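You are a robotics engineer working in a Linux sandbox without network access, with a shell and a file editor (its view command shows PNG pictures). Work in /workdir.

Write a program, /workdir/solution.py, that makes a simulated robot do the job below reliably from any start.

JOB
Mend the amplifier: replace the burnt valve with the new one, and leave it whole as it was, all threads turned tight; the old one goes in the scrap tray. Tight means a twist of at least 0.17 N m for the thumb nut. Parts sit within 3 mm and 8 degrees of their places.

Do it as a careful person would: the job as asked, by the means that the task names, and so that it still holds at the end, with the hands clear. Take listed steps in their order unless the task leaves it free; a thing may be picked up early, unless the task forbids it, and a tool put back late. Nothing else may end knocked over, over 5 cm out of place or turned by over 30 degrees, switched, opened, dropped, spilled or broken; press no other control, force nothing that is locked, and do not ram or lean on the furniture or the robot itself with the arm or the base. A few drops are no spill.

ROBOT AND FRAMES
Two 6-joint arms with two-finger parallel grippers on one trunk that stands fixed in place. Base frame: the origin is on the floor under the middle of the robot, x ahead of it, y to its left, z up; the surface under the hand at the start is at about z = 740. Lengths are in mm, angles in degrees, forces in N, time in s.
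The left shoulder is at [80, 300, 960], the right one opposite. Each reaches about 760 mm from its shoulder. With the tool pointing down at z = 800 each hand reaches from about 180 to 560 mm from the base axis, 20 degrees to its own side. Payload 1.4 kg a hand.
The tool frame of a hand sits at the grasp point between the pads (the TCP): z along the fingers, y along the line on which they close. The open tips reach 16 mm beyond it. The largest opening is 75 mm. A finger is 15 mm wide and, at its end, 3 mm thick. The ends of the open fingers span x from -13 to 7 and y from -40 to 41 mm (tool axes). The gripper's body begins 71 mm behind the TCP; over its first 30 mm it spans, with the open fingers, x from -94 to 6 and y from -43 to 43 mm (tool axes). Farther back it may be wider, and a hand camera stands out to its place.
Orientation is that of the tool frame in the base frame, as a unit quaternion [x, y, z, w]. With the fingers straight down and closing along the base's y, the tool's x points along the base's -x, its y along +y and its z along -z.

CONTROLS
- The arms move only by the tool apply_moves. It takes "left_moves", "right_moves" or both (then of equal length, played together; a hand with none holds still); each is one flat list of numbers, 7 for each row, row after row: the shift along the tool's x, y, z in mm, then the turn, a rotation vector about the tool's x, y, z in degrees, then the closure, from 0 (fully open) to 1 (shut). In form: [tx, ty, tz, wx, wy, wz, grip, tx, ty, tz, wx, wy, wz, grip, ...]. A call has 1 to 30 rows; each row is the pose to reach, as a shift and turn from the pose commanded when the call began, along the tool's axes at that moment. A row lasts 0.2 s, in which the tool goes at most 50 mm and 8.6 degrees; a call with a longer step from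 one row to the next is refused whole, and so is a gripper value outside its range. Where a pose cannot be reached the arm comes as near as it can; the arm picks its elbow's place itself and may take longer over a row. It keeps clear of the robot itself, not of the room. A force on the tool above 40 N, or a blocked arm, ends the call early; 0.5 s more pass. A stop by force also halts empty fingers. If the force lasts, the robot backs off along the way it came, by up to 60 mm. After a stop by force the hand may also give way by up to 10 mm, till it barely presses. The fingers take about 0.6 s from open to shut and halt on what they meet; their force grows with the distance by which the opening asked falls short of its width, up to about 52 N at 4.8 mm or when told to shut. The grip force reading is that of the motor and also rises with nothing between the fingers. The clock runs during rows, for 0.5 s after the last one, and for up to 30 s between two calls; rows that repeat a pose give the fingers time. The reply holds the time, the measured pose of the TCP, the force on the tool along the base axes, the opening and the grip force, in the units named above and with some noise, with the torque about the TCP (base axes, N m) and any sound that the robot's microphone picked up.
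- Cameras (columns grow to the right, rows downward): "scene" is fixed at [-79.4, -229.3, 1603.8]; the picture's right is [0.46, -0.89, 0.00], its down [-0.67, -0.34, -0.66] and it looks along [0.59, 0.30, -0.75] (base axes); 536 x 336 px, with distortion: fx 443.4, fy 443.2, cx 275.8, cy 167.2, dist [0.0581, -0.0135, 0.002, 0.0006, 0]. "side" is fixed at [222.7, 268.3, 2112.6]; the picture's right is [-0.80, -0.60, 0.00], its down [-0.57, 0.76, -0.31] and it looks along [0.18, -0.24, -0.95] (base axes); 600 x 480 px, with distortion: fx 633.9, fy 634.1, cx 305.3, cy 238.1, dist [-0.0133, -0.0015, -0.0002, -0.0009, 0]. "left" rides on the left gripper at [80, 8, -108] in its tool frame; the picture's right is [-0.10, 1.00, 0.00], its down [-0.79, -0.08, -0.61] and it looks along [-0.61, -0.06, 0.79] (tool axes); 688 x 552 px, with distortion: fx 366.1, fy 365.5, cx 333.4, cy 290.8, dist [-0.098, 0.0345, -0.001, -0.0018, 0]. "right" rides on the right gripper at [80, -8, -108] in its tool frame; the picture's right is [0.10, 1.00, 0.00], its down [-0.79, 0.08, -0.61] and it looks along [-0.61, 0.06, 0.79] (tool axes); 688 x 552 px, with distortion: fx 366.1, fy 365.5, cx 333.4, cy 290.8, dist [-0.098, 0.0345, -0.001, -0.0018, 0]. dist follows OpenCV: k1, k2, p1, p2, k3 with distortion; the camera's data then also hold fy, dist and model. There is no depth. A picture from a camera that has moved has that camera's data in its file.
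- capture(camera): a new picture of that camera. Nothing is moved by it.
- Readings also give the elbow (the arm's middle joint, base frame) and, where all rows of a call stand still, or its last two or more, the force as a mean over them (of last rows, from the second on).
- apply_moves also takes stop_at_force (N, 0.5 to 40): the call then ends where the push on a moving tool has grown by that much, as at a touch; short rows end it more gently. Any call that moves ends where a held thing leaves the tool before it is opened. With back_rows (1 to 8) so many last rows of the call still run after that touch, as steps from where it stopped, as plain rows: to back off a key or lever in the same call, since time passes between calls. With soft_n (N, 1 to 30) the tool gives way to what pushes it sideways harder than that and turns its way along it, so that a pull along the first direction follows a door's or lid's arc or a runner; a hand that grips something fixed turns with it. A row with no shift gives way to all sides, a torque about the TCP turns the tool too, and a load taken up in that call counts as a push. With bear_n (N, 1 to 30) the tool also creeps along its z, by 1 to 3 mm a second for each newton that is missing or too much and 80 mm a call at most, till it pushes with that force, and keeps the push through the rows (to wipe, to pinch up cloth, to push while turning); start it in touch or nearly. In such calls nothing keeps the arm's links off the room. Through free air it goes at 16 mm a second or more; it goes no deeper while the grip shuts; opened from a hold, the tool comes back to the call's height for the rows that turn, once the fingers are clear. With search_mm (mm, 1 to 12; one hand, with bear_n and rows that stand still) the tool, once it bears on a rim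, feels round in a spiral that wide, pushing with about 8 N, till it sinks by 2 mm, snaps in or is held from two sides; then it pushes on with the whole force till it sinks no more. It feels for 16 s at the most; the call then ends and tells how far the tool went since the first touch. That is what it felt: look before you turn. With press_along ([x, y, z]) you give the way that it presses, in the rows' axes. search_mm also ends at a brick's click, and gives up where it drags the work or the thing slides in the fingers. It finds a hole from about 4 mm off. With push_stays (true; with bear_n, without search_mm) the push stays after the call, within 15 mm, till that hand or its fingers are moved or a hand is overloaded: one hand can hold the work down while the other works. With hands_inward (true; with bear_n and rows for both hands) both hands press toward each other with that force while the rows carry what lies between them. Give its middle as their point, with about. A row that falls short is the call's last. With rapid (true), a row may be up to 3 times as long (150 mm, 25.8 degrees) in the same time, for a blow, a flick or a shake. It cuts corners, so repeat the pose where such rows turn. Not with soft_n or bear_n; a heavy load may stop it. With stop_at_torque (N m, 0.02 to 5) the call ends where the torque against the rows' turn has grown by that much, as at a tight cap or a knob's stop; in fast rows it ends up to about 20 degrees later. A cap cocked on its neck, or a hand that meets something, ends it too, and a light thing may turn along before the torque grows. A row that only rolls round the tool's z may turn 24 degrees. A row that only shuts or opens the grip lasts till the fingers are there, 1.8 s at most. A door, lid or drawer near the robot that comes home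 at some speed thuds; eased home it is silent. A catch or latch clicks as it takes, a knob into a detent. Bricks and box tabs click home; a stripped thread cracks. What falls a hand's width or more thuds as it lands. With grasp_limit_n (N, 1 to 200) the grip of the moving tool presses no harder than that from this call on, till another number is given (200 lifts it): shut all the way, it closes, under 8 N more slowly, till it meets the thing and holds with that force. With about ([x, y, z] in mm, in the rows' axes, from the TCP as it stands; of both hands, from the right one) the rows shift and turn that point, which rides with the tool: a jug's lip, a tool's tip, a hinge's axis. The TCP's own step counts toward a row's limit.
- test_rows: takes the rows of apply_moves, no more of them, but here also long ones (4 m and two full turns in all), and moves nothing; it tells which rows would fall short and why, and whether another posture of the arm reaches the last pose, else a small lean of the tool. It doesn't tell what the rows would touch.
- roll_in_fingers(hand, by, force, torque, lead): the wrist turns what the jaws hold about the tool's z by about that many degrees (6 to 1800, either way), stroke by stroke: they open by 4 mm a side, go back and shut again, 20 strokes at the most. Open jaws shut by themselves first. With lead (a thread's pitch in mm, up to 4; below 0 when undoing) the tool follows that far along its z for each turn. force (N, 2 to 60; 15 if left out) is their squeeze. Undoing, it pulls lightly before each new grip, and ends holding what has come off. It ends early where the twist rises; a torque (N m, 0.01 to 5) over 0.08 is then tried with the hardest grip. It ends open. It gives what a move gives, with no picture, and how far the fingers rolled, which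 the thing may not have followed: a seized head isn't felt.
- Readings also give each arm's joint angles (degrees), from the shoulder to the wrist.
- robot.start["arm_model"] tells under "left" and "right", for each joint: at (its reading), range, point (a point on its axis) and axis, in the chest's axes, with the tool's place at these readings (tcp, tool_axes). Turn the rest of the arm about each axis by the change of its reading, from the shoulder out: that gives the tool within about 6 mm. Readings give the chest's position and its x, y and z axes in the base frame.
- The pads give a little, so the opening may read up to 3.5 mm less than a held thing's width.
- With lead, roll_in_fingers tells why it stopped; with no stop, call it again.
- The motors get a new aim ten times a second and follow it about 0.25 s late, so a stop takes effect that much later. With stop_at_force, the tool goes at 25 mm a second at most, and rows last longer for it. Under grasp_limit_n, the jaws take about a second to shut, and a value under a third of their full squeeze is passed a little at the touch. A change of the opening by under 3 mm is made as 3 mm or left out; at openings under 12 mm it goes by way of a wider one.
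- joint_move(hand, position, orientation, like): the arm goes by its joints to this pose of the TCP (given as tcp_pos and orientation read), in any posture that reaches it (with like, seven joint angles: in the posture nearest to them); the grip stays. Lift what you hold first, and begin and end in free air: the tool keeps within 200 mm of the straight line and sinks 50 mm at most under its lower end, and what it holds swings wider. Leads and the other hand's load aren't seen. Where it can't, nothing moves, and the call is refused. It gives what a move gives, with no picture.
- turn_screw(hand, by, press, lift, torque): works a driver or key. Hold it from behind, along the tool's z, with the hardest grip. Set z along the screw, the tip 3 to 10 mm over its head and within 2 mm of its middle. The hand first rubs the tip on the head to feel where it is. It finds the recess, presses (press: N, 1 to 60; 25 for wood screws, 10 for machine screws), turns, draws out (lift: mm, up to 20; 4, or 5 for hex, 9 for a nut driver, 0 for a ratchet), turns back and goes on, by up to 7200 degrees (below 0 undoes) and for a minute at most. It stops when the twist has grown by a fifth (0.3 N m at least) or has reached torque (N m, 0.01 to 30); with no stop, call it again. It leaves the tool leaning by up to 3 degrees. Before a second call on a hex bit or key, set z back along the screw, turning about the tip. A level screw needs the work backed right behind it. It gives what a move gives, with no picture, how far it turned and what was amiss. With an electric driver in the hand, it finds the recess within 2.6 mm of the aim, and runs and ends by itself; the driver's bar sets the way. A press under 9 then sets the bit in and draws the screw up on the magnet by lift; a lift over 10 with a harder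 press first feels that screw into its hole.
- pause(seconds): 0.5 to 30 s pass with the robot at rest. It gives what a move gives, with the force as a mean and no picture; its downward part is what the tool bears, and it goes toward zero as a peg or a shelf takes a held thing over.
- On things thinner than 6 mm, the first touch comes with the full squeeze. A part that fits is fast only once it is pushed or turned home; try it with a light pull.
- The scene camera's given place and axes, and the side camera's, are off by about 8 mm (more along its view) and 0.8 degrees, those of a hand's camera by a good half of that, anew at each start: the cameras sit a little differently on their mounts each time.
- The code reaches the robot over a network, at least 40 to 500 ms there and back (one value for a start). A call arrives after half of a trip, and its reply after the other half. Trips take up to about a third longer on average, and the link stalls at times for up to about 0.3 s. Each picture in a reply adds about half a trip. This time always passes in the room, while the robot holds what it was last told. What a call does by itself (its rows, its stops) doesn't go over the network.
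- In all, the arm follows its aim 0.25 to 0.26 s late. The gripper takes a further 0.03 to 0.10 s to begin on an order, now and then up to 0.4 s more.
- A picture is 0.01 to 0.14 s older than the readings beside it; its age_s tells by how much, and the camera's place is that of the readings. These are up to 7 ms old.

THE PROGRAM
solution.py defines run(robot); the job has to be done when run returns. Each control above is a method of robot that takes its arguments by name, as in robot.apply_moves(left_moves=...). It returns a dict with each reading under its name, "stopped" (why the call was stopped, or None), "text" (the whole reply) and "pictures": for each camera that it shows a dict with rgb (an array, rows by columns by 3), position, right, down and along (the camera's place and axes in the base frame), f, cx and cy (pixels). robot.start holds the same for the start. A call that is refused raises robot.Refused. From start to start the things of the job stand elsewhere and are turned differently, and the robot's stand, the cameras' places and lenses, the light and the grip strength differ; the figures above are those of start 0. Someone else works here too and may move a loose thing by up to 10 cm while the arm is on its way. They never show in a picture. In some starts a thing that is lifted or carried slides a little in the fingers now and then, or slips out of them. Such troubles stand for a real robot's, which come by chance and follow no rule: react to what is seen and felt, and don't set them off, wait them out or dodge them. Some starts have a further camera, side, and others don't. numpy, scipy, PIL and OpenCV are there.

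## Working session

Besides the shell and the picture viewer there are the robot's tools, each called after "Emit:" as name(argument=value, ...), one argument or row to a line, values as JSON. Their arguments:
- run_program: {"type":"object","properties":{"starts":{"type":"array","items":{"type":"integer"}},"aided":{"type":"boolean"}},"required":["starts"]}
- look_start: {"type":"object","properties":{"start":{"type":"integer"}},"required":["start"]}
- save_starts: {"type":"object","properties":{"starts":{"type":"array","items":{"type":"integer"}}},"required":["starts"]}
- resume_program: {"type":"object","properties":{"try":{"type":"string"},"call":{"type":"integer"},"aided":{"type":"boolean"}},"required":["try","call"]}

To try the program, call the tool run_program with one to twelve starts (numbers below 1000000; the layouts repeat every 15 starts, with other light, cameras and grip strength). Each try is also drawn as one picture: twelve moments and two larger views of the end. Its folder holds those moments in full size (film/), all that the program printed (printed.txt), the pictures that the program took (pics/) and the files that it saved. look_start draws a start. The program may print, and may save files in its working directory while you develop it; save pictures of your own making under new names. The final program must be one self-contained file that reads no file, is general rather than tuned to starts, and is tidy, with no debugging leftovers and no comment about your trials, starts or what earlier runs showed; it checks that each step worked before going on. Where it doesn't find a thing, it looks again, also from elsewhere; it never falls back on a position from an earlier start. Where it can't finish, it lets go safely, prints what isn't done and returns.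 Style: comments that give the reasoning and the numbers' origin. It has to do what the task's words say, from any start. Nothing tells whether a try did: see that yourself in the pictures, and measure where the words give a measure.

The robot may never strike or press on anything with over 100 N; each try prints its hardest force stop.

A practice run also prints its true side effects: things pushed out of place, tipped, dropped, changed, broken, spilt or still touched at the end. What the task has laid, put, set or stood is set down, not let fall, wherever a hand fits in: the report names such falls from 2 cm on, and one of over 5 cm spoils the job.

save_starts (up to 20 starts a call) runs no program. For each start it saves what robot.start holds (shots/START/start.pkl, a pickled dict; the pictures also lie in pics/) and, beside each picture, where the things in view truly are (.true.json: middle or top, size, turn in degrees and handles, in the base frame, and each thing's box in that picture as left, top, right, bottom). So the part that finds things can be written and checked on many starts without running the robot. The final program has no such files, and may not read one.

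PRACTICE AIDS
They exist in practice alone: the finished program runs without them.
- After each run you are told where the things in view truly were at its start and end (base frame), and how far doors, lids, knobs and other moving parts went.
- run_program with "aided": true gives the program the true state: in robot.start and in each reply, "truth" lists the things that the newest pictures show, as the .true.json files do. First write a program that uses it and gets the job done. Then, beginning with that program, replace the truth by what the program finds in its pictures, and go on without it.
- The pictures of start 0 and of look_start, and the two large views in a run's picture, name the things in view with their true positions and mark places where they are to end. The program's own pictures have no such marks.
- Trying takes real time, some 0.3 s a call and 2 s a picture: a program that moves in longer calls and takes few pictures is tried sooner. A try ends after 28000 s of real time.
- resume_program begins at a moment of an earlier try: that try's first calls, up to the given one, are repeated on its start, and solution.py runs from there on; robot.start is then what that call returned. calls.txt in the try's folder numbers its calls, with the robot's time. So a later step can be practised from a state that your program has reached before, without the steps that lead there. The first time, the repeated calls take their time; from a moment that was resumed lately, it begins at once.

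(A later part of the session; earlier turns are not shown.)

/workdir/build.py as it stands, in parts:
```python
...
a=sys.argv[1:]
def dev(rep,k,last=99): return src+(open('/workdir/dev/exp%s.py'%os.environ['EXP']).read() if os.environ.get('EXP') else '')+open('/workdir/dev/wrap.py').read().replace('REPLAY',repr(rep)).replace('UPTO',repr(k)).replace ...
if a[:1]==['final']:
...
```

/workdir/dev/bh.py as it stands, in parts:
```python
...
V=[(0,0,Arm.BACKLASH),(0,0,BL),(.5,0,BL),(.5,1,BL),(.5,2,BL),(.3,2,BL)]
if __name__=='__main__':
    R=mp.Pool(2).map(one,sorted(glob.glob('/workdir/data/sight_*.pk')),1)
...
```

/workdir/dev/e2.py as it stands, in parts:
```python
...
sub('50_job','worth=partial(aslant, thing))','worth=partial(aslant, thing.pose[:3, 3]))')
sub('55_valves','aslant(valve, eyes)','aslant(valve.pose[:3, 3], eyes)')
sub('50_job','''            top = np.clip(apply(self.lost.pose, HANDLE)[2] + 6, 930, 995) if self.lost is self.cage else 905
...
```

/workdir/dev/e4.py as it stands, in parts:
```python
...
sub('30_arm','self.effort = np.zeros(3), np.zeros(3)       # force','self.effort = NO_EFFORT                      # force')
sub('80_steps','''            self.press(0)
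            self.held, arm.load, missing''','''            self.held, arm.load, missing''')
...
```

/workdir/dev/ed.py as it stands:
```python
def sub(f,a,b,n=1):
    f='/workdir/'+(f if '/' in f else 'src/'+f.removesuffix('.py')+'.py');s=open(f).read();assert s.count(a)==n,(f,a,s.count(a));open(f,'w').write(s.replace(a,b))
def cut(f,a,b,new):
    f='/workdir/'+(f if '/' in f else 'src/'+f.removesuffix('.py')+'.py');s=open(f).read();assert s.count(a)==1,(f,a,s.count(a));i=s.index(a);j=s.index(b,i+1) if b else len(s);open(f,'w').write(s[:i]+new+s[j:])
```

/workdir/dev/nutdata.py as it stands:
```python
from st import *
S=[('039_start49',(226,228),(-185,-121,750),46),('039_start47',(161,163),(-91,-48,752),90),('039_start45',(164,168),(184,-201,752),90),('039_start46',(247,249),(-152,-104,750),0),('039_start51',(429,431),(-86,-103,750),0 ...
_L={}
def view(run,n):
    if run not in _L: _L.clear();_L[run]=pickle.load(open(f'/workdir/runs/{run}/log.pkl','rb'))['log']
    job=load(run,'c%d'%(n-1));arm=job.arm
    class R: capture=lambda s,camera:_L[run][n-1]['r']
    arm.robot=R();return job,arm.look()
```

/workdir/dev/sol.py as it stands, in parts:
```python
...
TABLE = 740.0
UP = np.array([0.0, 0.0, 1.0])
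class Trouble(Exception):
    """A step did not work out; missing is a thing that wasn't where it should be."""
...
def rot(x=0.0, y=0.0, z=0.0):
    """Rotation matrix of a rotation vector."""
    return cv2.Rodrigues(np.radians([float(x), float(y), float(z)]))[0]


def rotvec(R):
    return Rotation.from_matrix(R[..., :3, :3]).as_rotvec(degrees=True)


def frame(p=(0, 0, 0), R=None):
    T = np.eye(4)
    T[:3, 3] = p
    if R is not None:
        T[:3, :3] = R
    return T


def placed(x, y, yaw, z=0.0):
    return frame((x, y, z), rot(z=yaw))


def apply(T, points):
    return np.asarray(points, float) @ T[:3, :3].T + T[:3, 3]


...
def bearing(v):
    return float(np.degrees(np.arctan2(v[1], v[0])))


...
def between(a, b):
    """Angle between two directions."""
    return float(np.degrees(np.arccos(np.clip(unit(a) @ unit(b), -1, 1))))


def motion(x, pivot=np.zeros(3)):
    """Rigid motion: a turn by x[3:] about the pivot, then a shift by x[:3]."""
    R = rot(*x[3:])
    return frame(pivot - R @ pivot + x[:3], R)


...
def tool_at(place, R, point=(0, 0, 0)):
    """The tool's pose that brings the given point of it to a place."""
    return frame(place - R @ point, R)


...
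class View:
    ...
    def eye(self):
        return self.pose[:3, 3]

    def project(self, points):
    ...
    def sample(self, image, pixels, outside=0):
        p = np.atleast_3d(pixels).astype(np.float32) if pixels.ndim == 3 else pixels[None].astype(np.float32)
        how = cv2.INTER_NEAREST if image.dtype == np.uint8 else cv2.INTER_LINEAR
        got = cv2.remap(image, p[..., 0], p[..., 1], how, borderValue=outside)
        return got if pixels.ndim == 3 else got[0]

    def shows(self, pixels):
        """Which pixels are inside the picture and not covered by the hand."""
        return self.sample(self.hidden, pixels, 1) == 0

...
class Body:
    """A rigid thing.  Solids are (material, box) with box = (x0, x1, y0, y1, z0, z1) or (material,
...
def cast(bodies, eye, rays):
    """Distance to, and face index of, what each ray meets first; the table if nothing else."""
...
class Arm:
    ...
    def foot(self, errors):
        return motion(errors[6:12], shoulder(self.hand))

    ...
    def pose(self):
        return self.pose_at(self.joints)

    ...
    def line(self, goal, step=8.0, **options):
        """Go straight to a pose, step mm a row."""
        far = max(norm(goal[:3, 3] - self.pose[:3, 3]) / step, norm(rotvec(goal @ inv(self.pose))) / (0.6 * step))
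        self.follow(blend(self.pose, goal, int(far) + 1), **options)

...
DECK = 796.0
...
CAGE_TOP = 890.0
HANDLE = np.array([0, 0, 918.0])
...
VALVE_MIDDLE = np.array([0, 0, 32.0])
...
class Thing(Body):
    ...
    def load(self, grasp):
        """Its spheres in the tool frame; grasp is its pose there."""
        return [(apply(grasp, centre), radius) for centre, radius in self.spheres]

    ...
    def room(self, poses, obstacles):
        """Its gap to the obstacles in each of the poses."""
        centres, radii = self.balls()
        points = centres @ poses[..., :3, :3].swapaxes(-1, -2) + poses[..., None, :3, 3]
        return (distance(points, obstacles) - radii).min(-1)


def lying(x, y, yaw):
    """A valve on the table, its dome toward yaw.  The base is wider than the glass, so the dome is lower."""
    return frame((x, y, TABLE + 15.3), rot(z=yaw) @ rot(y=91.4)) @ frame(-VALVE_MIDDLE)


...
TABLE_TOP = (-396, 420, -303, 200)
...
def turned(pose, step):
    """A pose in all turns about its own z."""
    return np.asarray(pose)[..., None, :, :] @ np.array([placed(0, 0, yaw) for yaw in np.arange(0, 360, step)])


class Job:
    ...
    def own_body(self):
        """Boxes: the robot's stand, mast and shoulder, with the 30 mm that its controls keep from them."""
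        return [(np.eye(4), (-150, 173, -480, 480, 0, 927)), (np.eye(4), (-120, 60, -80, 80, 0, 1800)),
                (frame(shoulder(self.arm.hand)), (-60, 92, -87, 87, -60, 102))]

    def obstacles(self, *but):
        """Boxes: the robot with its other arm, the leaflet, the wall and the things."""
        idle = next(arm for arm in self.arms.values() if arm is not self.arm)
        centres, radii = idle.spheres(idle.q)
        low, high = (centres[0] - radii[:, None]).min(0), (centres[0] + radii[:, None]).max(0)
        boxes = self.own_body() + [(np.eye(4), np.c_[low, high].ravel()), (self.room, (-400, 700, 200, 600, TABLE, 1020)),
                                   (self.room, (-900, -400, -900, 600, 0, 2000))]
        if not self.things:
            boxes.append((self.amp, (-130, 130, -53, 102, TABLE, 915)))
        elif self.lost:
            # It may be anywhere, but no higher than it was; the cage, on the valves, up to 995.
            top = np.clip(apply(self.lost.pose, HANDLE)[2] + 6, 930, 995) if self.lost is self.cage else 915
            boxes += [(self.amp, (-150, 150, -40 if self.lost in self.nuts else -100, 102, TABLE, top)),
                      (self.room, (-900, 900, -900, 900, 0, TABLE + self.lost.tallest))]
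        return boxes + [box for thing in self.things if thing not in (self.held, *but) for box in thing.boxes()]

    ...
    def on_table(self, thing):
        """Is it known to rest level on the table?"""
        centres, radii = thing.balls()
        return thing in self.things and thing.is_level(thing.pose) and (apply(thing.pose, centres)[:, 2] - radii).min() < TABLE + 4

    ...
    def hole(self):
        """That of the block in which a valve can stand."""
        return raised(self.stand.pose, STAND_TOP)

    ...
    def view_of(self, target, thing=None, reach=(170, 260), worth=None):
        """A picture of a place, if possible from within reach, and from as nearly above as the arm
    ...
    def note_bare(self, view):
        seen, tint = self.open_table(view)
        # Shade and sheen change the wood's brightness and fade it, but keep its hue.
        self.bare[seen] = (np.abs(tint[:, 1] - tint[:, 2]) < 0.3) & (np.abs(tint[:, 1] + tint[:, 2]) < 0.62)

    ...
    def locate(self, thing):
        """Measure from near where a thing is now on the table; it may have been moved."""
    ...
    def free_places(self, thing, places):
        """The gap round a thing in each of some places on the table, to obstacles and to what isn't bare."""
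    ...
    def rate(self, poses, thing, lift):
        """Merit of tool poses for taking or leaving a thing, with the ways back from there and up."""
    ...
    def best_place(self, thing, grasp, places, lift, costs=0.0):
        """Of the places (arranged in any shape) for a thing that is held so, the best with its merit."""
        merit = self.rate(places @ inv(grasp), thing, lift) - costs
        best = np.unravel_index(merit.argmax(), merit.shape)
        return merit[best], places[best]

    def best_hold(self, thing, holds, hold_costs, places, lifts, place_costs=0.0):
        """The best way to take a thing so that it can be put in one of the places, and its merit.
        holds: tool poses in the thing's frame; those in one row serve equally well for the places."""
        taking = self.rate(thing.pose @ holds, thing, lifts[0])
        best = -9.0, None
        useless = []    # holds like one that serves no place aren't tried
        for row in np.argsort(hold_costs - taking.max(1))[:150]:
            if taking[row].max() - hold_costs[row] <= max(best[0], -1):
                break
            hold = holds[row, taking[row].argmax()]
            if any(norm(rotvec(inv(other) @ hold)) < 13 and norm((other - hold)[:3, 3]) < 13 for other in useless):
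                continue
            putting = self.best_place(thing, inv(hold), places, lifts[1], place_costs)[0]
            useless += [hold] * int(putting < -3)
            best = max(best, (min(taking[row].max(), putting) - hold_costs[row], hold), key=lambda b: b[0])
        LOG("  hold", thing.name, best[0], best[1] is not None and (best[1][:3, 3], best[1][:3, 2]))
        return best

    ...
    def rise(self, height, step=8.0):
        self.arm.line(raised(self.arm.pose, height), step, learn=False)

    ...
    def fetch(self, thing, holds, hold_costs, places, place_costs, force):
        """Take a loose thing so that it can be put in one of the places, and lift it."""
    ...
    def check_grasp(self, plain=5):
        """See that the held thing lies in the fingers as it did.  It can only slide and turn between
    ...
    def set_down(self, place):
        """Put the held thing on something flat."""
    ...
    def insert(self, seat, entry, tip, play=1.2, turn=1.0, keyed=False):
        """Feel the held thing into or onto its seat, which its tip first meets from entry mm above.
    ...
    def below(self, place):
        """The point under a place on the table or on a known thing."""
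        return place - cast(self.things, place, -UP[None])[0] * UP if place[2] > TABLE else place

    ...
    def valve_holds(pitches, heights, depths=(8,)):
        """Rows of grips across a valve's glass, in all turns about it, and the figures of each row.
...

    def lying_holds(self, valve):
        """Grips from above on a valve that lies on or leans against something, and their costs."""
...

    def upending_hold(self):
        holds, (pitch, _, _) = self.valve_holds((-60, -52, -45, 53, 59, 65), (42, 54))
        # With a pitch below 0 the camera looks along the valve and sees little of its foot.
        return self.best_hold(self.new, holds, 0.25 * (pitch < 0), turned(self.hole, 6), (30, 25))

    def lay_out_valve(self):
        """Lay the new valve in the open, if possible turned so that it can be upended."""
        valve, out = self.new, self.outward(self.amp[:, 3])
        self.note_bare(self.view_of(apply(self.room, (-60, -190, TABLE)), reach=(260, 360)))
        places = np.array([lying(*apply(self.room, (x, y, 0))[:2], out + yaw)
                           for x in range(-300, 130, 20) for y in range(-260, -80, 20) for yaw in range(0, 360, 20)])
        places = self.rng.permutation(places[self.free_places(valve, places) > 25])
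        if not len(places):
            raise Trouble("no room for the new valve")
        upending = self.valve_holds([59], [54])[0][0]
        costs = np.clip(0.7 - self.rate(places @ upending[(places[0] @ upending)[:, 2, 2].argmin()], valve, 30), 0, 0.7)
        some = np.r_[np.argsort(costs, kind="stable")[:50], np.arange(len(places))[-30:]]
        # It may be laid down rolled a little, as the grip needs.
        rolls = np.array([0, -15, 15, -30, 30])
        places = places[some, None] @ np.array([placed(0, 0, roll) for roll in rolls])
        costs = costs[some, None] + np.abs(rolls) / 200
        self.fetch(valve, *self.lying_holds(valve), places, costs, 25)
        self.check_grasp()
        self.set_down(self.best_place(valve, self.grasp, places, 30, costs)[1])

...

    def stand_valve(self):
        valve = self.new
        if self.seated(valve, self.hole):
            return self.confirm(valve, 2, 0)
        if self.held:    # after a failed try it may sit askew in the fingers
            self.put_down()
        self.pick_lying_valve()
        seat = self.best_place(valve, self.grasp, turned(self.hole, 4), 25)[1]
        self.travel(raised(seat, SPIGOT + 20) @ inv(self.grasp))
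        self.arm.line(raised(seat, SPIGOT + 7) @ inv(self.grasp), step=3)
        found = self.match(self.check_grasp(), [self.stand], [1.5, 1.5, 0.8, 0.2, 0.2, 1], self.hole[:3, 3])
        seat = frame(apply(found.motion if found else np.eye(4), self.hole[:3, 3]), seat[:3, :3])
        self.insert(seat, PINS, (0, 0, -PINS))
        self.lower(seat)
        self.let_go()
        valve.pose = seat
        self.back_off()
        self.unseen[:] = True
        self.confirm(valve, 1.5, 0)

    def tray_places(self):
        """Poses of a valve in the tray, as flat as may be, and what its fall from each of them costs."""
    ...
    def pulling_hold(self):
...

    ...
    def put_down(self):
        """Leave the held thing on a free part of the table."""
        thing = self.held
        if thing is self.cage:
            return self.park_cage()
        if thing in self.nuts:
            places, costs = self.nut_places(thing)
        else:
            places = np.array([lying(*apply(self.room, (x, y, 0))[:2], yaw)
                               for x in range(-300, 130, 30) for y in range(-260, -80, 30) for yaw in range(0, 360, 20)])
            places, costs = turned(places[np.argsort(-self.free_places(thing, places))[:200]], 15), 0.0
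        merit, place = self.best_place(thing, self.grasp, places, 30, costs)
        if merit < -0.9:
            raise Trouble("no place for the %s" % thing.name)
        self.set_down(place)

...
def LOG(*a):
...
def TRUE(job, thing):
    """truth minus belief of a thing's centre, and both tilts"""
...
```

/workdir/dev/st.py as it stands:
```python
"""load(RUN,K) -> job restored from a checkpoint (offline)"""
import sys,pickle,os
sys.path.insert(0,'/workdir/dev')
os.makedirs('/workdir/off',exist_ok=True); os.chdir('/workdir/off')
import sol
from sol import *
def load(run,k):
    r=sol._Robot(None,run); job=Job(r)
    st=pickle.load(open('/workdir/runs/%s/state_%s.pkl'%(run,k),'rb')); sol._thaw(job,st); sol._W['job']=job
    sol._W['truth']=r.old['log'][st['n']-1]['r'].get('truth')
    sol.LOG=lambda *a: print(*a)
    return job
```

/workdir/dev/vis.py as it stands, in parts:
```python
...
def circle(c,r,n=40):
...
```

View /workdir/v/a.png

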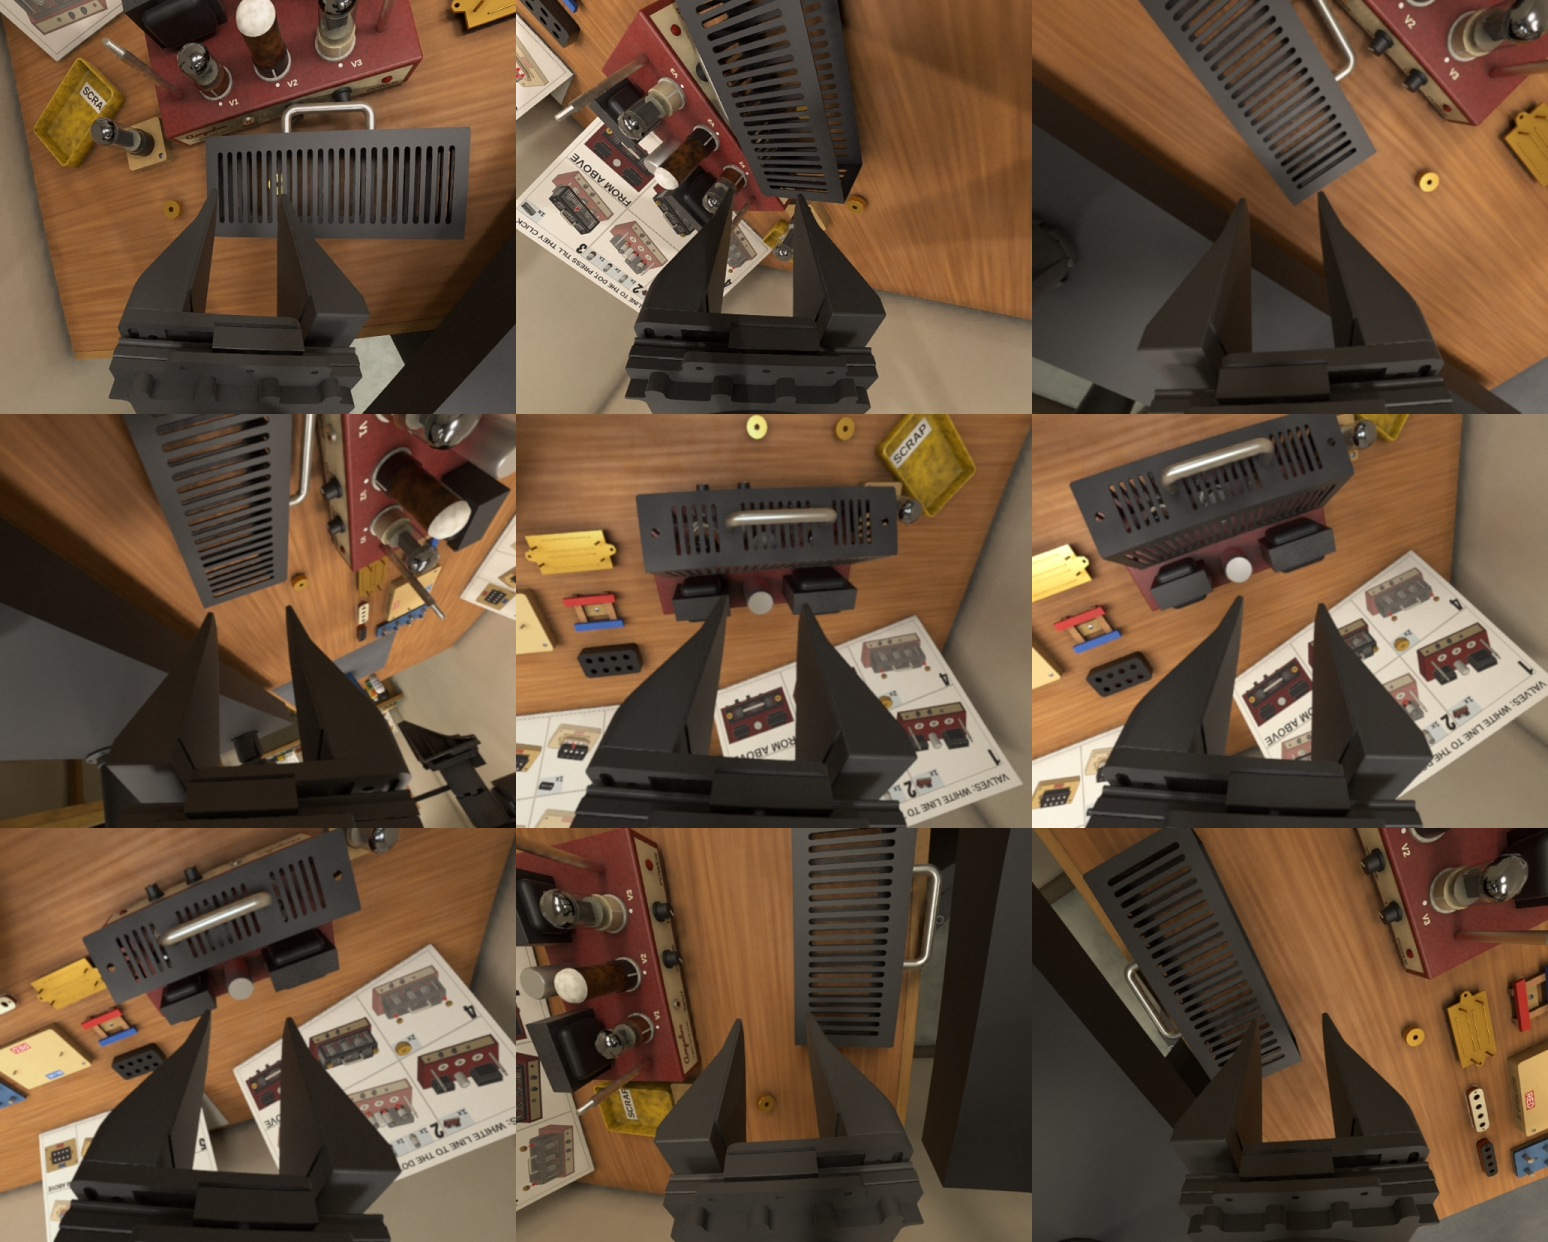

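```bash
cd /workdir; grep -H "EVENT fell valve cage\|retrieved cage\|EXP drops cage" runs/*/log.txt | cut -c1-170; grep -n "retrieve\|_marked" dev/wrap.py | head; grep -n "def TRUE" -A22 dev/wrap.py; grep -n "def MINE" -A12 dev/wrap.py
```

```text
runs/032_start1/log.txt:[277 733s] EVENT fell valve cage [329.4  -6.7 981. ] [323.4 -11.7 804. ] 0
runs/038_start14/log.txt:[387 959s]   retrieved cage [  61.59 -169.62  823.8 ] off [ 2.   0.8 -0.2] z 804 tilt 0/0.3 yaw -121/-121
runs/038_start22/log.txt:[366 842s]   retrieved cage [ -72.44 -211.06  823.68] off [ 0.9 -0.3 -0.6] z 804 tilt 0/0.1 yaw -135/-135
runs/038_start27/log.txt:[681 1417s]   retrieved cage [  46.97 -157.29  823.1 ] off [ 0.5  0.3 -0.3] z 804 tilt 0/0.2 yaw -89/-88
runs/039_start45/log.txt:[419 1057s] EXP drops cage [   1.92 -190.09  978.07]
runs/039_start45/log.txt:[420 1058s] EVENT fell valve cage [278.9 -38.6 953. ] [277.9 -36.6 804. ] 0
runs/039_start45/log.txt:[430 1080s]   retrieved cage [   0.98 -192.25  824.01] off [-0.4 -0.2 -0. ] z 804 tilt 0/0.2 yaw -121/-121
runs/039_start46/log.txt:[412 953s] EXP drops cage [  68.19 -145.05  997.33]
runs/039_start46/log.txt:[413 954s] EVENT fell valve cage [ 279.5 -118.1  977. ] [ 251.5 -122.2  804. ] 0
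runs/039_start46/log.txt:[423 974s]   retrieved cage [  92.72 -162.04  823.47] off [ 1.3 -0.2 -0.2] z 804 tilt 0/0.2 yaw -104/-104
runs/039_start49/log.txt:[254 639s] EXP drops cage [  23.38 -155.63  986.41]
runs/039_start49/log.txt:[255 640s] EVENT fell valve cage [321.9 209.3 967. ] [233.  204.7 771. ] 90
runs/039_start49/log.txt:[276 705s]   retrieved cage [  11.63 -224.76  818.19] off [-19.3 -15.7 -27.2] z 771 tilt 90/0.7 yaw -93/-92
runs/039_start49/log.txt:[699 1460s]   retrieved cage [  11.61 -223.22  812.46] off [-20.4 -15.7 -22.8] z 771 tilt 90/0.6 yaw -93/-92
runs/039_start51/log.txt:[372 852s] EXP drops cage [   5.37 -152.48  996.68]
runs/039_start51/log.txt:[373 853s] EVENT fell valve cage [317.8 -67.7 976. ] [311.7 -78.7 804. ] 0
runs/039_start51/log.txt:[384 878s]   retrieved cage [  17.97 -149.4   823.86] off [ 0.4 -1.3  0. ] z 804 tilt 0/0.3 yaw -119/-119
runs/046_start75/log.txt:[303 837s] EXP drops cage [-17.95 -40.29 999.36]
runs/046_start75/log.txt:[304 838s] EVENT fell valve cage [ 398. -131.  979.] [ 316.  -114.8  783. ] 87
runs/046_start75/log.txt:[316 877s]   retrieved cage [  20.65 -140.99  824.06] off [ 14.8 -27.8 -21.1] z 783 tilt 87/4.2 yaw -147/-147
runs/046_start75/log.txt:[1010 2645s]   retrieved cage [  39.86 -140.    822.22] off [ 26.7 -13.  -20.5] z 783 tilt 87/6.4 yaw -147/-147
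runs/046_start75/log.txt:[1026 2682s]   retrieved cage [  27.14 -117.37  749.99] off [  5.  -13.8  13.1] z 783 tilt 87/160.0 yaw -147/-145
runs/046_start79/log.txt:[424 1092s] EXP drops cage [  0.2   -5.33 945.43]
runs/046_start79/log.txt:[425 1093s] EVENT fell valve cage [470.7 232.4 926. ] [477.7 232.5 877. ] 7
runs/046_start79/log.txt:[437 1120s]   retrieved cage [  0.69   3.09 895.91] off [-0.1  0.3  0.6] z 877 tilt 6/5.4 yaw -90/-89
runs/046_start85/log.txt:[280 746s] EXP drops cage [ -6.45 -20.2  998.18]
runs/046_start85/log.txt:[281 748s] EVENT fell valve cage [ 413.8 -148.   978. ] [ 418.8 -152.   869. ] 24
runs/046_start85/log.txt:[462 1406s]   retrieved cage [-33.51   8.98 823.95] off [-30.9  -9.   26.5] z 869 tilt 24/158.2 yaw -135/-133
runs/046_start87/log.txt:[501 1467s] EXP drops cage [ -27.53 -152.39  991.42]
runs/046_start87/log.txt:[502 1468s] EVENT fell valve cage [264.  209.4 971. ] [300.7 231.8 771. ] 90
runs/046_start87/log.txt:[514 1496s]   retrieved cage [ -53.68 -146.74  815.74] off [ 30.6  -4.8 -24.7] z 771 tilt 90/1.1 yaw -106/-105
126:def _marked_look(job):
129:Job.look = _marked_look
130:_retrieve = Job.retrieve
131:def _marked_retrieve(job, thing):
133:    return _retrieve(job, thing)
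134:Job.retrieve = _marked_retrieve
20:def TRUE(job, thing):
21-    """truth minus belief of a thing's centre, and both tilts"""
22-    name, centre = {"cage": ("valve cage", (0, 0, 860)), "nut": ("thumb nut", (0, 0, 7))}.get(thing.name, (thing.name, (0, 0, 32)))
23-    pose = job.arm.pose @ job.grasp if job.held is thing else thing.pose
24-    ts = [t for t in _W["truth"] or [] if name in t["name"] and "centre" in t]
25-    if not ts: return None
26-    off = lambda t: apply(MINE(job), t["centre"]) - apply(pose, centre)
27-    t = min(ts, key=lambda t: norm(off(t)))
28-    return "off %s z %d tilt %s/%.1f yaw %d/%d" % (off(t).round(1), t["centre"][2], t.get("tilt"), between(pose[:3, 2], UP), t["yaw"], bearing(pose[:2, 0]))
29-def SHOW(tag, view, found, *more):
30-    im = cv2.LUT(view.rgb[..., ::-1].copy(), (255 * (np.arange(256) / 255) ** .7).astype(np.uint8))
31-    cv2.drawContours(im, cv2.findContours(view.hidden, cv2.RETR_LIST, cv2.CHAIN_APPROX_SIMPLE)[0], -1, (120, 60, 0), 1)
32-    for f in (found,) + more:
33-        if f:
34-            for p, w, s in zip(view.project(apply(f.motion, f.outline.points)), f.weights, f.seen):
35-                if s: cv2.circle(im, tuple(np.int32(p * 16)), 10, (0, 255, 0) if w > .25 else (255, 0, 255), -1, cv2.LINE_AA, 4)
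36-    _os.makedirs("dbg", exist_ok=True); _W["shown"] += 1
37-    if found:
38-        px = view.project(apply(found.motion, found.outline.points)); c = (px.min(0) + px.max(0)) / 2; h = max((px.max(0) - px.min(0)).max() / 2 + 25, 60); k = 230 / h
39-        z = cv2.warpAffine(cv2.LUT(view.rgb[..., ::-1].copy(), (255 * (np.arange(256) / 255) ** .7).astype(np.uint8)), np.array([[k, 0, (h - c[0]) * k], [0, k, (h - c[1]) * k]]), (460, 460), flags=cv2.INTER_CUBIC)
40-        for p, w, s in zip((px - c + h) * k, found.weights, found.seen):
41-            if s: cv2.circle(z, tuple(np.int32(p * 16)), 16, (0, 255, 0) if w > .25 else (255, 0, 255), -1, cv2.LINE_AA, 4)
42-        cv2.putText(z, "%d %s %.2f" % (_W["n"], tag, found.quality), (3, 14), 0, .5, (0, 255, 255)); cv2.imwrite("dbg/z%04d_%03d.jpg" % (_W["n"], _W["shown"]), z, [1, 93])
13:def MINE(job):
14-    if "M" not in _W:
15-        c = [t for t in job.robot.start["truth"] if t["name"] == "valve cage"][0]
16-        M = job.room @ inv(placed(*c["centre"][:2], c["yaw"]))
17-        if not job.things: return M
18-        _W["M"] = M
19-    return _W["M"]
20-def TRUE(job, thing):
21-    """truth minus belief of a thing's centre, and both tilts"""
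22-    name, centre = {"cage": ("valve cage", (0, 0, 860)), "nut": ("thumb nut", (0, 0, 7))}.get(thing.name, (thing.name, (0, 0, 32)))
23-    pose = job.arm.pose @ job.grasp if job.held is thing else thing.pose
24-    ts = [t for t in _W["truth"] or [] if name in t["name"] and "centre" in t]
25-    if not ts: return None
```

```bash
cd /workdir; rm -rf src_ctx11; cp -r src src_ctx11; cat dev/ed.py; cat build.py; python3 - <<'E'
import sys
sys.path.insert(0,'/workdir/dev');from ed import *
# leaflet
sub('50_job','''        boxes = self.own_body() + [(np.eye(4), np.c_[low, high].ravel()), (self.room, (-400, 700, 200, 600, TABLE, 1020)),
                                   (self.room, (-900, -400, -900, 600, 0, 2000))]''','''        leaflet = self.room @ frame((0, TABLE_TOP[3], TABLE), rot(x=-20))    # it leans back by 20 to 35 degrees
        boxes = self.own_body() + [(np.eye(4), np.c_[low, high].ravel()), (leaflet, (-400, 700, 0, 400, -50, 350)),
                                   (self.room, (-900, -400, -900, 600, 0, 2000))]''')
# valve places
cut('55_valves','    def upending_hold(self):','    def stand_valve(self):','''    def upending_holds(self):
        holds, (pitch, _, _) = self.valve_holds((-60, -52, -45, 53, 59, 65), (42, 54))
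        # With a pitch below 0 the camera looks along the valve and sees little of its foot.
        return holds, 0.25 * (pitch < 0)

    def valve_places(self, valve):
        """Free places in which a valve can lie; the narrower, the more they cost."""
        places = np.array([self.room @ lying(x, y, yaw)
                           for x in range(-320, 200, 20) for y in range(-260, 40, 20) for yaw in range(0, 360, 15)])
        gaps = self.free_places(valve, places)
        if gaps.max() <= 12:
            raise Trouble("no room for the %s" % valve.name)
        return places[gaps > 12], np.maximum(30 - gaps[gaps > 12], 0) / 50

    def lay_out_valve(self):
        """Lay the new valve in the open, if possible where and so that it can be upended."""
        valve = self.new
        self.note_bare(self.view_of(apply(self.room, (-60, -190, TABLE)), reach=(260, 360)))
        places, costs = self.valve_places(valve)
        upending = np.full(len(places), -0.5)
        for row, cost in zip(*self.upending_holds()):
            hold = row[(places[0] @ row)[:, 2, 2].argmin()]
            standing = self.best_place(valve, inv(hold), turned(self.hole, 6), 25)[0]
            if standing > 0:
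                upending = np.maximum(upending, np.minimum(self.rate(places @ hold, valve, 30), standing) - cost)
        costs = costs + 0.6 * (1 - upending) + norm(places[:, :2, 3] - self.hole[:2, 3], axis=1) / 2000
        # Some other places are a way station if the wrist can't turn it to the best ones in one go.
        some = np.r_[np.argsort(costs)[:60], self.rng.choice(len(places), 40)]
        LOG("  upending", np.sort(upending)[::-1][[0, 20, 60]], costs[some[[0, 20, 59]]])
        # It may be laid down rolled a little, as the grip needs.
        rolls = np.array([0, -15, 15, -30, 30])
        places = places[some, None] @ np.array([placed(0, 0, roll) for roll in rolls])
        costs = costs[some, None] - costs.min() + np.abs(rolls) / 200
        self.fetch(valve, *self.lying_holds(valve), places, costs, 25)
        self.check_grasp()
        self.set_down(self.best_place(valve, self.grasp, places, 30, costs)[1])

    def pick_lying_valve(self):
        for least in (0.3, 0.1, -0.2, -0.5):
            if self.on_table(self.new):
                self.locate(self.new)
            merit, hold = self.best_hold(self.new, *self.upending_holds(), turned(self.hole, 6), (30, 25))
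            if merit > least and self.on_table(self.new):
                self.pick(self.new, hold, 50)
                self.rise(30)
                self.check_grasp()
                return
            self.lay_out_valve()
        raise Trouble("the new valve can't be upended")

''')
cut('80_steps','''            places = np.array([lying(''','''        merit, place = self.best_place(thing''','''            places, costs = self.valve_places(thing)
            near = np.argsort(costs + norm(places[:, :2, 3] - thing.pose[:2, 3], axis=1) / 500)[:300]
            places, costs = turned(places[near], 15), costs[near, None]
''')
E
sed -n 36,55p src/80_steps.py; python3 build.py; cat > dev/t.py <<'E'
from st import *
import sol,time
class Done(Exception): pass
for run,k in [('046_start86','c458'),('046_start86','c429')]+[('043_start%d'%s,8) for s in (47,48,65,66,68,69)]+[('038_start%d'%s,8) for s in (19,22,26,13,14,27)]:
    job=load(run,k); print(run,k,job.arm.hand)
    job.note_bare=lambda v:None; job.view_of=lambda *a,**k:None
    if k==8: job.new.pose=job.room@lying(-200,-110,37)
    def pick(thing,hold,force): job.grasp=inv(hold); job.held=thing
    job.pick=pick; job.rise=lambda *a:None; job.check_grasp=lambda:None
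    def sd(place): job.new.pose=place; job.held=None; print('   laid',apply(inv(job.room)@place,VALVE_MIDDLE).round(),round(bearing((inv(job.room)@place)[:2,2])))
    job.set_down=sd
    for i in range(3):
        t=time.time()
        try: job.lay_out_valve()
        except Trouble as e: print(e);break
        m=job.best_hold(job.new, *job.upending_holds(), turned(job.hole, 6), (30, 25))[0]
        print('   ->',round(m,2),round(time.time()-t,1),'s')
        if m>0.3: break
E
cd dev; python3 t.py 2>&1 | grep -v "hold new" | cut -c1-150
```

```text
def sub(f,a,b,n=1):
    f='/workdir/'+(f if '/' in f else 'src/'+f.removesuffix('.py')+'.py');s=open(f).read();assert s.count(a)==n,(f,a,s.count(a));open(f,'w').write(s.replace(a,b))
def cut(f,a,b,new):
    f='/workdir/'+(f if '/' in f else 'src/'+f.removesuffix('.py')+'.py');s=open(f).read();assert s.count(a)==1,(f,a,s.count(a));i=s.index(a);j=s.index(b,i+1) if b else len(s);open(f,'w').write(s[:i]+new+s[j:])
"""build.py [RUN K [LAST]] -> dev solution.py (restoring RUN's state before step K; RUN '-' = none); build.py final ; build.py off RUN K -> offline replay in /workdir/off"""
import sys,glob,ast,os,shutil,pickle
src=''.join(open(f).read() for f in sorted(glob.glob('/workdir/src/*.py')))
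a=sys.argv[1:]
def dev(rep,k,last=99): return src+(open('/workdir/dev/exp%s.py'%os.environ['EXP']).read() if os.environ.get('EXP') else '')+open('/workdir/dev/wrap.py').read().replace('REPLAY',repr(rep)).replace('UPTO',repr(k)).replace('LAST',str(last))
if a[:1]==['final']:
    lines=src.split('\n');drop=set()
    for n in ast.walk(ast.parse(src)):
        if isinstance(n,ast.Expr) and isinstance(n.value,ast.Call) and getattr(n.value.func,'id','') in('LOG','SHOW'): drop|=set(range(n.lineno-1,n.end_lineno))
    out='\n'.join(l for i,l in enumerate(lines) if i not in drop);ast.parse(out);assert 'TRUTH' not in out and 'TRUE(' not in out
    open('/workdir/solution.py','w').write(out)
elif a[:1]==['off']:
    shutil.rmtree('/workdir/off',ignore_errors=True);os.makedirs('/workdir/off');os.chdir('/workdir/off')
    open('off.py','w').write(dev(a[1],a[2] if a[2:] else 0));import runpy;runpy.run_path('off.py')['run'](None)
else:
    rep=a[0] if a and a[0]!='-' else None
    open('/workdir/solution.py','w').write(dev(rep,a[1] if a else 0,int(a[2]) if a[2:] else 99))
    for r,k in zip(rep.split(','),a[1].split(',')*20) if rep else []: print('resume',r,'call',pickle.load(open('/workdir/runs/%s/state_%s.pkl'%(r,k),'rb'))['n'])
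os.environ.pop('EXP',0);open('/workdir/dev/sol.py','w').write(dev(None,0))
    def put_down(self):
        """Leave the held thing on a free part of the table."""
        thing = self.held
        if thing is self.cage:
            return self.park_cage()
        if thing in self.nuts:
            places, costs = self.nut_places(thing)
        else:
            places, costs = self.valve_places(thing)
            near = np.argsort(costs + norm(places[:, :2, 3] - thing.pose[:2, 3], axis=1) / 500)[:300]
            places, costs = turned(places[near], 15), costs[near, None]
        merit, place = self.best_place(thing, self.grasp, places, 30, costs)
        if merit < -0.9:
            raise Trouble("no place for the %s" % thing.name)
        self.set_down(place)

    def clear_hand(self):
        if self.held:
            self.put_down()
        self.travel(frame((310, 300 * SIDE[self.arm.hand], 975), attitude(0, 10)))
046_start86 c458 right
  upending [0.8  0.52 0.33] [0.29 0.44 0.61]
   laid [-280.  -60.  755.] -15
   -> -4.57 2.4 s
  upending [0.8  0.52 0.33] [0.29 0.44 0.61]
   laid [-280.  -60.  755.] -15
   -> -4.57 1.3 s
  upending [0.8  0.52 0.33] [0.29 0.44 0.61]
   laid [-280.  -60.  755.] -15
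   -> -4.57 1.3 s
046_start86 c429 right
  upending [0.8  0.52 0.33] [0.29 0.44 0.61]
   laid [-260.  -60.  755.] 75
   -> -9.0 1.0 s
  upending [0.8  0.52 0.33] [0.29 0.44 0.61]
   laid [  40. -120.  755.] 180
   -> 0.58 2.2 s
043_start47 8 right
  upending [0.89 0.84 0.39] [0.27 0.43 0.69]
   laid [-140. -240.  755.] -60
   -> 0.78 1.1 s
043_start48 8 left
  upending [0.9  0.9  0.89] [0.13 0.15 0.17]
   laid [-120. -140.  755.] 165
   -> 0.89 3.1 s
043_start65 8 left
  upending [0.91 0.89 0.81] [0.16 0.19 0.27]
   laid [-300. -140.  755.] 75
   -> 0.85 2.6 s
043_start66 8 right
  upending [0.88 0.72 0.62] [0.17 0.3  0.33]
   laid [-180. -220.  755.] 75
   -> 0.88 1.5 s
043_start68 8 right
  upending [0.8  0.52 0.19] [0.29 0.52 0.76]
   laid [ 120. -120.  755.] 45
   -> 0.68 1.0 s
043_start69 8 right
  upending [0.81 0.77 0.41] [0.27 0.39 0.54]
   laid [ 120. -100.  755.] 30
   -> 0.74 1.4 s
038_start19 8 left
  upending [0.92 0.89 0.87] [0.11 0.18 0.2 ]
   laid [-160. -120.  755.] -150
   -> 0.89 3.3 s
038_start22 8 right
  upending [0.81 0.56 0.15] [0.28 0.48 0.71]
   laid [ 140. -100.  755.] 45
   -> 0.75 1.2 s
038_start26 8 right
  upending [0.83 0.48 0.29] [0.27 0.44 0.63]
   laid [140. -80. 755.] 45
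   -> 0.7 1.0 s
038_start13 8 right
  upending [0.77 0.45 0.28] [0.34 0.46 0.67]
   laid [ 120. -140.  755.] 45
   -> 0.69 1.1 s
038_start14 8 right
  upending [0.9  0.72 0.6 ] [0.16 0.3  0.34]
   laid [-160. -220.  755.] -60
   -> 0.83 1.4 s
038_start27 8 left
  upending [0.91 0.86 0.84] [0.14 0.18 0.22]
   laid [-140. -100.  755.] -165
   -> 0.84 2.3 s
```

```bash
cd /workdir; python3 - <<'E'
import sys
sys.path.insert(0,'/workdir/dev');from ed import *
sub('50_job','''        useless = []    # holds like one that serves no place aren't tried
''','')
sub('50_job','''            if any(norm(rotvec(inv(other) @ hold)) < 13 and norm((other - hold)[:3, 3]) < 13 for other in useless):
                continue
''','')
sub('50_job','''            useless += [hold] * int(putting < -3)
''','')
E
python3 build.py; cd dev; python3 t.py 2>&1 | grep -v "hold new\|upending" | cut -c1-150 | paste -sd' ' | fold -w 200
cat > t2.py <<'E'
from st import *
import sol,time
job=load('046_start76','c366'); valve=job.old
t=time.time();print(job.best_hold(valve,*job.lying_holds(valve),job.tray_places()[0],(30,30),job.tray_places()[1])[0],time.time()-t)
for s in (47,48,65,66,68,69):
    job=load('043_start%d'%s,7);t=time.time();job.pulling_hold();print(time.time()-t)
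E
python3 t2.py
```

```text
046_start86 c458 right    laid [-280.  -60.  755.] -15    -> 0.38 2.6 s 046_start86 c429 right    laid [-260.  -60.  755.] 75    -> -9.0 1.1 s    laid [  40. -120.  755.] 180    -> 0.58 2.1 s 043_star
t47 8 right    laid [-140. -240.  755.] -60    -> 0.78 1.0 s 043_start48 8 left    laid [-120. -140.  755.] 165    -> 0.89 3.2 s 043_start65 8 left    laid [-300. -140.  755.] 75    -> 0.85 2.6 s 043_
start66 8 right    laid [-180. -220.  755.] 75    -> 0.88 1.5 s 043_start68 8 right    laid [ 120. -120.  755.] 45    -> 0.68 1.1 s 043_start69 8 right    laid [ 120. -100.  755.] 30    -> 0.74 1.5 s 
038_start19 8 left    laid [-160. -120.  755.] -150    -> 0.89 3.4 s 038_start22 8 right    laid [ 140. -100.  755.] 45    -> 0.75 1.1 s 038_start26 8 right    laid [140. -80. 755.] 45    -> 0.7 1.1 s
 038_start13 8 right    laid [ 120. -140.  755.] 45    -> 0.69 1.2 s 038_start14 8 right    laid [-160. -220.  755.] -60    -> 0.83 1.4 s 038_start27 8 left    laid [-140. -100.  755.] -165    -> 0.84
 2.5 s
  hold burnt valve 0.03939064352323429 (array([-9.07, -0.95, 23.54]), array([0.9 , 0.09, 0.42]))
0.03939064352323429 0.7609877586364746
  hold burnt valve 0.5441569783901408 (array([-0.31, -2.93, 53.7 ]), array([ 0.06,  0.57, -0.82]))
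1.9283208847045898
  hold burnt valve 0.399634669436662 (array([-0.11,  0.08, 64.25]), array([ 0.21, -0.15, -0.97]))
1.1875855922698975
  hold burnt valve 0.40352095963852164 (array([ 1.05, -0.76, 64.14]), array([ 0.07, -0.05, -1.  ]))
1.0133090019226074
  hold burnt valve 0.35009340242236375 (array([-0.31, -2.93, 53.7 ]), array([ 0.06,  0.57, -0.82]))
1.0066967010498047
  hold burnt valve 0.21587481074782808 (array([-0.31, -2.93, 63.7 ]), array([ 0.06,  0.57, -0.82]))
1.210277795791626
  hold burnt valve 0.182083164378499 (array([-0.61, -2.89, 63.7 ]), array([ 0.12,  0.56, -0.82]))
1.1134021282196045
```

```bash
cd /workdir; cat > dev/cagefind.py <<'E'
from st import *
import sol,time
from nutdata import view

CAGE_BOX = np.array([[-113, -31, DECK], [113, 31, CAGE_TOP]])
CAGE_MIDDLE = CAGE_BOX.mean(0)
HANDLE_LINE = np.array([(x, 0, HANDLE[2]) for x in range(-36, 37, 8)] + [(x, 0, z) for x in (-40, 40) for z in (900, 910)])

class CageSight:
    """What a picture tells of a fallen cage, which is dark grey with a bright handle."""
    def __init__(self, view, known, on_table):
        self.view = view
        pixels = np.mgrid[3:view.width:7, 3:view.height:7].T.reshape(-1, 2)
        pixels = pixels[view.shows(pixels)]
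        rays = view.rays(pixels)
        depth, face = cast(known, view.eye, rays)
        wood = (face == 0) & on_table(view.eye + depth[:, None] * rays)
        colours = view.sample(view.features, pixels[wood]); warmth = colours[:, 1] + colours[:, 2]
        light, red, yellow = np.moveaxis(view.features - np.median(colours[warmth >= np.percentile(warmth, 60)], 0), -1, 0)
        pale = red + yellow < -0.55
        grey = cv2.morphologyEx(np.uint8(pale), cv2.MORPH_CLOSE, np.ones((9, 9), np.uint8))
        bright = pale & (light > -0.05)
        self.steel = cv2.GaussianBlur(np.float32(bright & (view.hidden == 0)), (0, 0), 3)
        votes = np.where(view.sample(grey, pixels), (wood | (face // 2 == 1)) * (view.sample(np.uint8(bright), pixels) == 0), -1.0)
        self.rays, self.depth, self.votes = (np.float32(part[votes != 0]) for part in (rays, depth, votes))
        self.dbg=pixels,votes
    def covered(self, poses):
        back = np.float32(inv(poses))
        eye = (back[:, :3, :3] @ np.float32(self.view.eye) + back[:, :3, 3])
        enter, leave = 0, self.depth
        for k in range(3):
            slope = 1 / (back[:, k, :3] @ self.rays.T + 1e-9)
            a, b = (np.float32(side - eye[:, k, None]) * slope for side in CAGE_BOX[:, k])
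            enter, leave = np.maximum(enter, np.minimum(a, b)), np.minimum(leave, np.maximum(a, b))
        return enter < leave
    def score(self, poses):
        handle = HANDLE_LINE @ poses[:, :3, :3].swapaxes(1, 2) + poses[:, None, :3, 3]
        return self.covered(poses) @ self.votes + 80 * self.view.sample(self.steel, self.view.project(handle)).mean(1)

CORNERS = np.array(list(itertools.product(*CAGE_BOX.T)))
def climb(sights, pose, spread, rng):
    root = np.diag(spread)
    def score(poses):
        low = (poses[:, 2, :3] @ CORNERS.T).min(1) + poses[:, 2, 3]
        return sum(s.score(poses) for s in sights) - 10 * np.maximum(TABLE - low, 0)
    for _ in range(20):
        steps = rng.normal(size=(150, 6)) @ root.T
        best = steps[np.argsort(-score(pose @ np.array([motion(step, CAGE_MIDDLE) for step in steps])))[:20]]
        pose = pose @ motion(best.mean(0), CAGE_MIDDLE)
        root = np.linalg.cholesky(best.T @ best / len(best) + 0.02 * np.eye(6))
    return score(pose[None])[0], pose

CASES=[('046_start75',(314,316)),('046_start87',(511,514)),('046_start85',(290,292)),('039_start49',(263,270)),('046_start79',(435,437)),('039_start45',(427,430)),('039_start46',(420,423)),('039_start51',(381,384)),('038_start14',(384,387)),('038_start22',(363,366)),('038_start27',(678,681))]
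if __name__=='__main__':
  ims=[]
  for run,ns in CASES:
    calls=[int(l.split()[0]) for l in open('/workdir/runs/%s/calls.txt'%run) if 'capture' in l]
    ns=[min(calls,key=lambda c:abs(c-n)) for n in ns]
    sights=[]
    for n in ns:
        job,v=view(run,n); sol.LOG=lambda *a:None
        known=[t for t in job.things if t is not job.cage]+[Body([(None,b)],p) for p,b in job.own_body()]
        sights.append(CageSight(v,known,job.over_table))
    t=time.time();rng=np.random.default_rng(0)
    last=job.below(apply(job.cage.pose,CAGE_MIDDLE))+45*UP
    res=[climb(sights,tool_at(last,rot(z=bearing(job.cage.pose[:2,0]))@rot(x=roll),CAGE_MIDDLE),[35,35,35,20,6,15],rng) for roll in range(0,360,45)]
    res.sort(key=lambda r:-r[0]); job.cage.pose=res[0][1]
    print(run,ns,[(int(s),round(between(p[:3,2],UP))) for s,p in res],round(time.time()-t,1))
    print('    ',sol.TRUE(job,job.cage),[( int((s.covered(res[0][1][None])[0]&(s.votes>0)).sum()),int((s.covered(res[0][1][None])[0]&(s.votes<0)).sum()),int((s.votes>0).sum())) for s in sights])
    for s in sights:
        im=np.ascontiguousarray(s.view.rgb[...,::-1])
        for p,vv in zip(*s.dbg):
            if vv: cv2.circle(im,tuple(p.tolist()),1,(0,255,0) if vv>0 else (255,0,255),-1)
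        c=np.int32(s.view.project(apply(res[0][1],CORNERS)))
        for i in range(8):
            for b in(1,2,4): cv2.line(im,tuple(c[i].tolist()),tuple(c[i^b].tolist()),(0,255,255),2)
        for p in np.int32(s.view.project(apply(res[0][1],HANDLE_LINE))): cv2.circle(im,tuple(p.tolist()),3,(0,0,255),-1)
        ims.append(im[:400])
  ims=ims[:12]
  cv2.imwrite('/workdir/v/a.png',cv2.resize(np.vstack([np.hstack(ims[i:i+4]) for i in range(0,len(ims),4)]),None,fx=.6,fy=.6,interpolation=cv2.INTER_AREA))
E
cd dev; python3 cagefind.py
```

```text
046_start75 [314, 316] [(1636, 84), (1632, 83), (1629, 85), (1545, 96), (1545, 96), (1543, 95), (1541, 95), (1423, 153)] 1.9
     off [-0.6 -0.5  0. ] z 783 tilt 87/83.9 yaw -147/-148 [(782, 3, 803), (768, 2, 794)]
046_start87 [511, 514] [(1811, 90), (1786, 92), (1720, 90), (1711, 90), (1692, 87), (1595, 145), (1585, 25), (1308, 6)] 2.0
     off [-5.7 -4.7 -1.5] z 771 tilt 90/89.8 yaw -106/-105 [(882, 6, 898), (850, 7, 863)]
046_start85 [290, 292] [(1221, 24), (1220, 23), (1218, 24), (1084, 157), (1082, 156), (974, 161), (942, 78), (937, 77)] 1.3
     off [-11.   -6.1   1.2] z 869 tilt 24/23.7 yaw -135/-134 [(439, 4, 474), (655, 8, 715)]
039_start49 [263, 270] [(1855, 89), (1785, 83), (1762, 91), (1741, 92), (1675, 17), (1675, 163), (1673, 17), (1673, 163)] 1.8
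     off [-16.   -2.3  -1.2] z 771 tilt 90/89.0 yaw -93/-93 [(849, 7, 868), (932, 12, 948)]
046_start79 [434, 437] [(782, 6), (781, 5), (779, 5), (670, 171), (669, 173), (669, 171), (624, 91), (619, 79)] 1.7
     off [-17.4  -3.5   1.4] z 877 tilt 6/5.8 yaw -90/-89 [(413, 10, 470), (290, 28, 292)]
039_start45 [428, 430] [(1623, 0), (1622, 0), (1621, 0), (1555, 168), (1554, 168), (1536, 180), (1084, 89), (1048, 89)] 1.5
     off [-0.1 -0.3 -0.4] z 804 tilt 0/0.4 yaw -121/-120 [(931, 3, 934), (631, 21, 632)]
039_start46 [421, 423] [(1345, 1), (1344, 0), (1290, 180), (1288, 180), (1287, 180), (1242, 3), (892, 90), (892, 90)] 1.7
     off [-15.2  -0.6  -0.2] z 804 tilt 0/1.0 yaw -104/-104 [(726, 43, 732), (643, 45, 650)]
039_start51 [381, 384] [(1645, 1), (1644, 1), (1643, 1), (1519, 180), (1514, 173), (1502, 177), (961, 94), (961, 86)] 1.8
     off [-15.2  -2.1  -0.4] z 804 tilt 0/0.8 yaw -119/-119 [(946, 6, 951), (604, 25, 613)]
038_start14 [383, 387] [(1102, 143), (1082, 15), (1056, 34), (1048, 161), (842, 71), (839, 109), (837, 109), (824, 70)] 1.6
     off [  9.9 -12.2  19. ] z 804 tilt 0/142.9 yaw -121/-121 [(447, 81, 456), (743, 81, 771)]
038_start22 [364, 366] [(1892, 0), (1891, 0), (1891, 0), (1762, 167), (1761, 167), (1287, 89), (1233, 90), (1221, 90)] 1.6
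     off [-4.6 -0.3 -0.4] z 804 tilt 0/0.3 yaw -135/-135 [(971, 7, 972), (798, 8, 799)]
038_start27 [679, 681] [(1650, 1), (1649, 0), (1648, 0), (1601, 180), (1600, 180), (1599, 180), (1028, 82), (1026, 99)] 1.8
     off [-6.8 -2.7 -0.3] z 804 tilt 0/0.6 yaw -89/-87 [(1133, 7, 1135), (556, 153, 564)]
```

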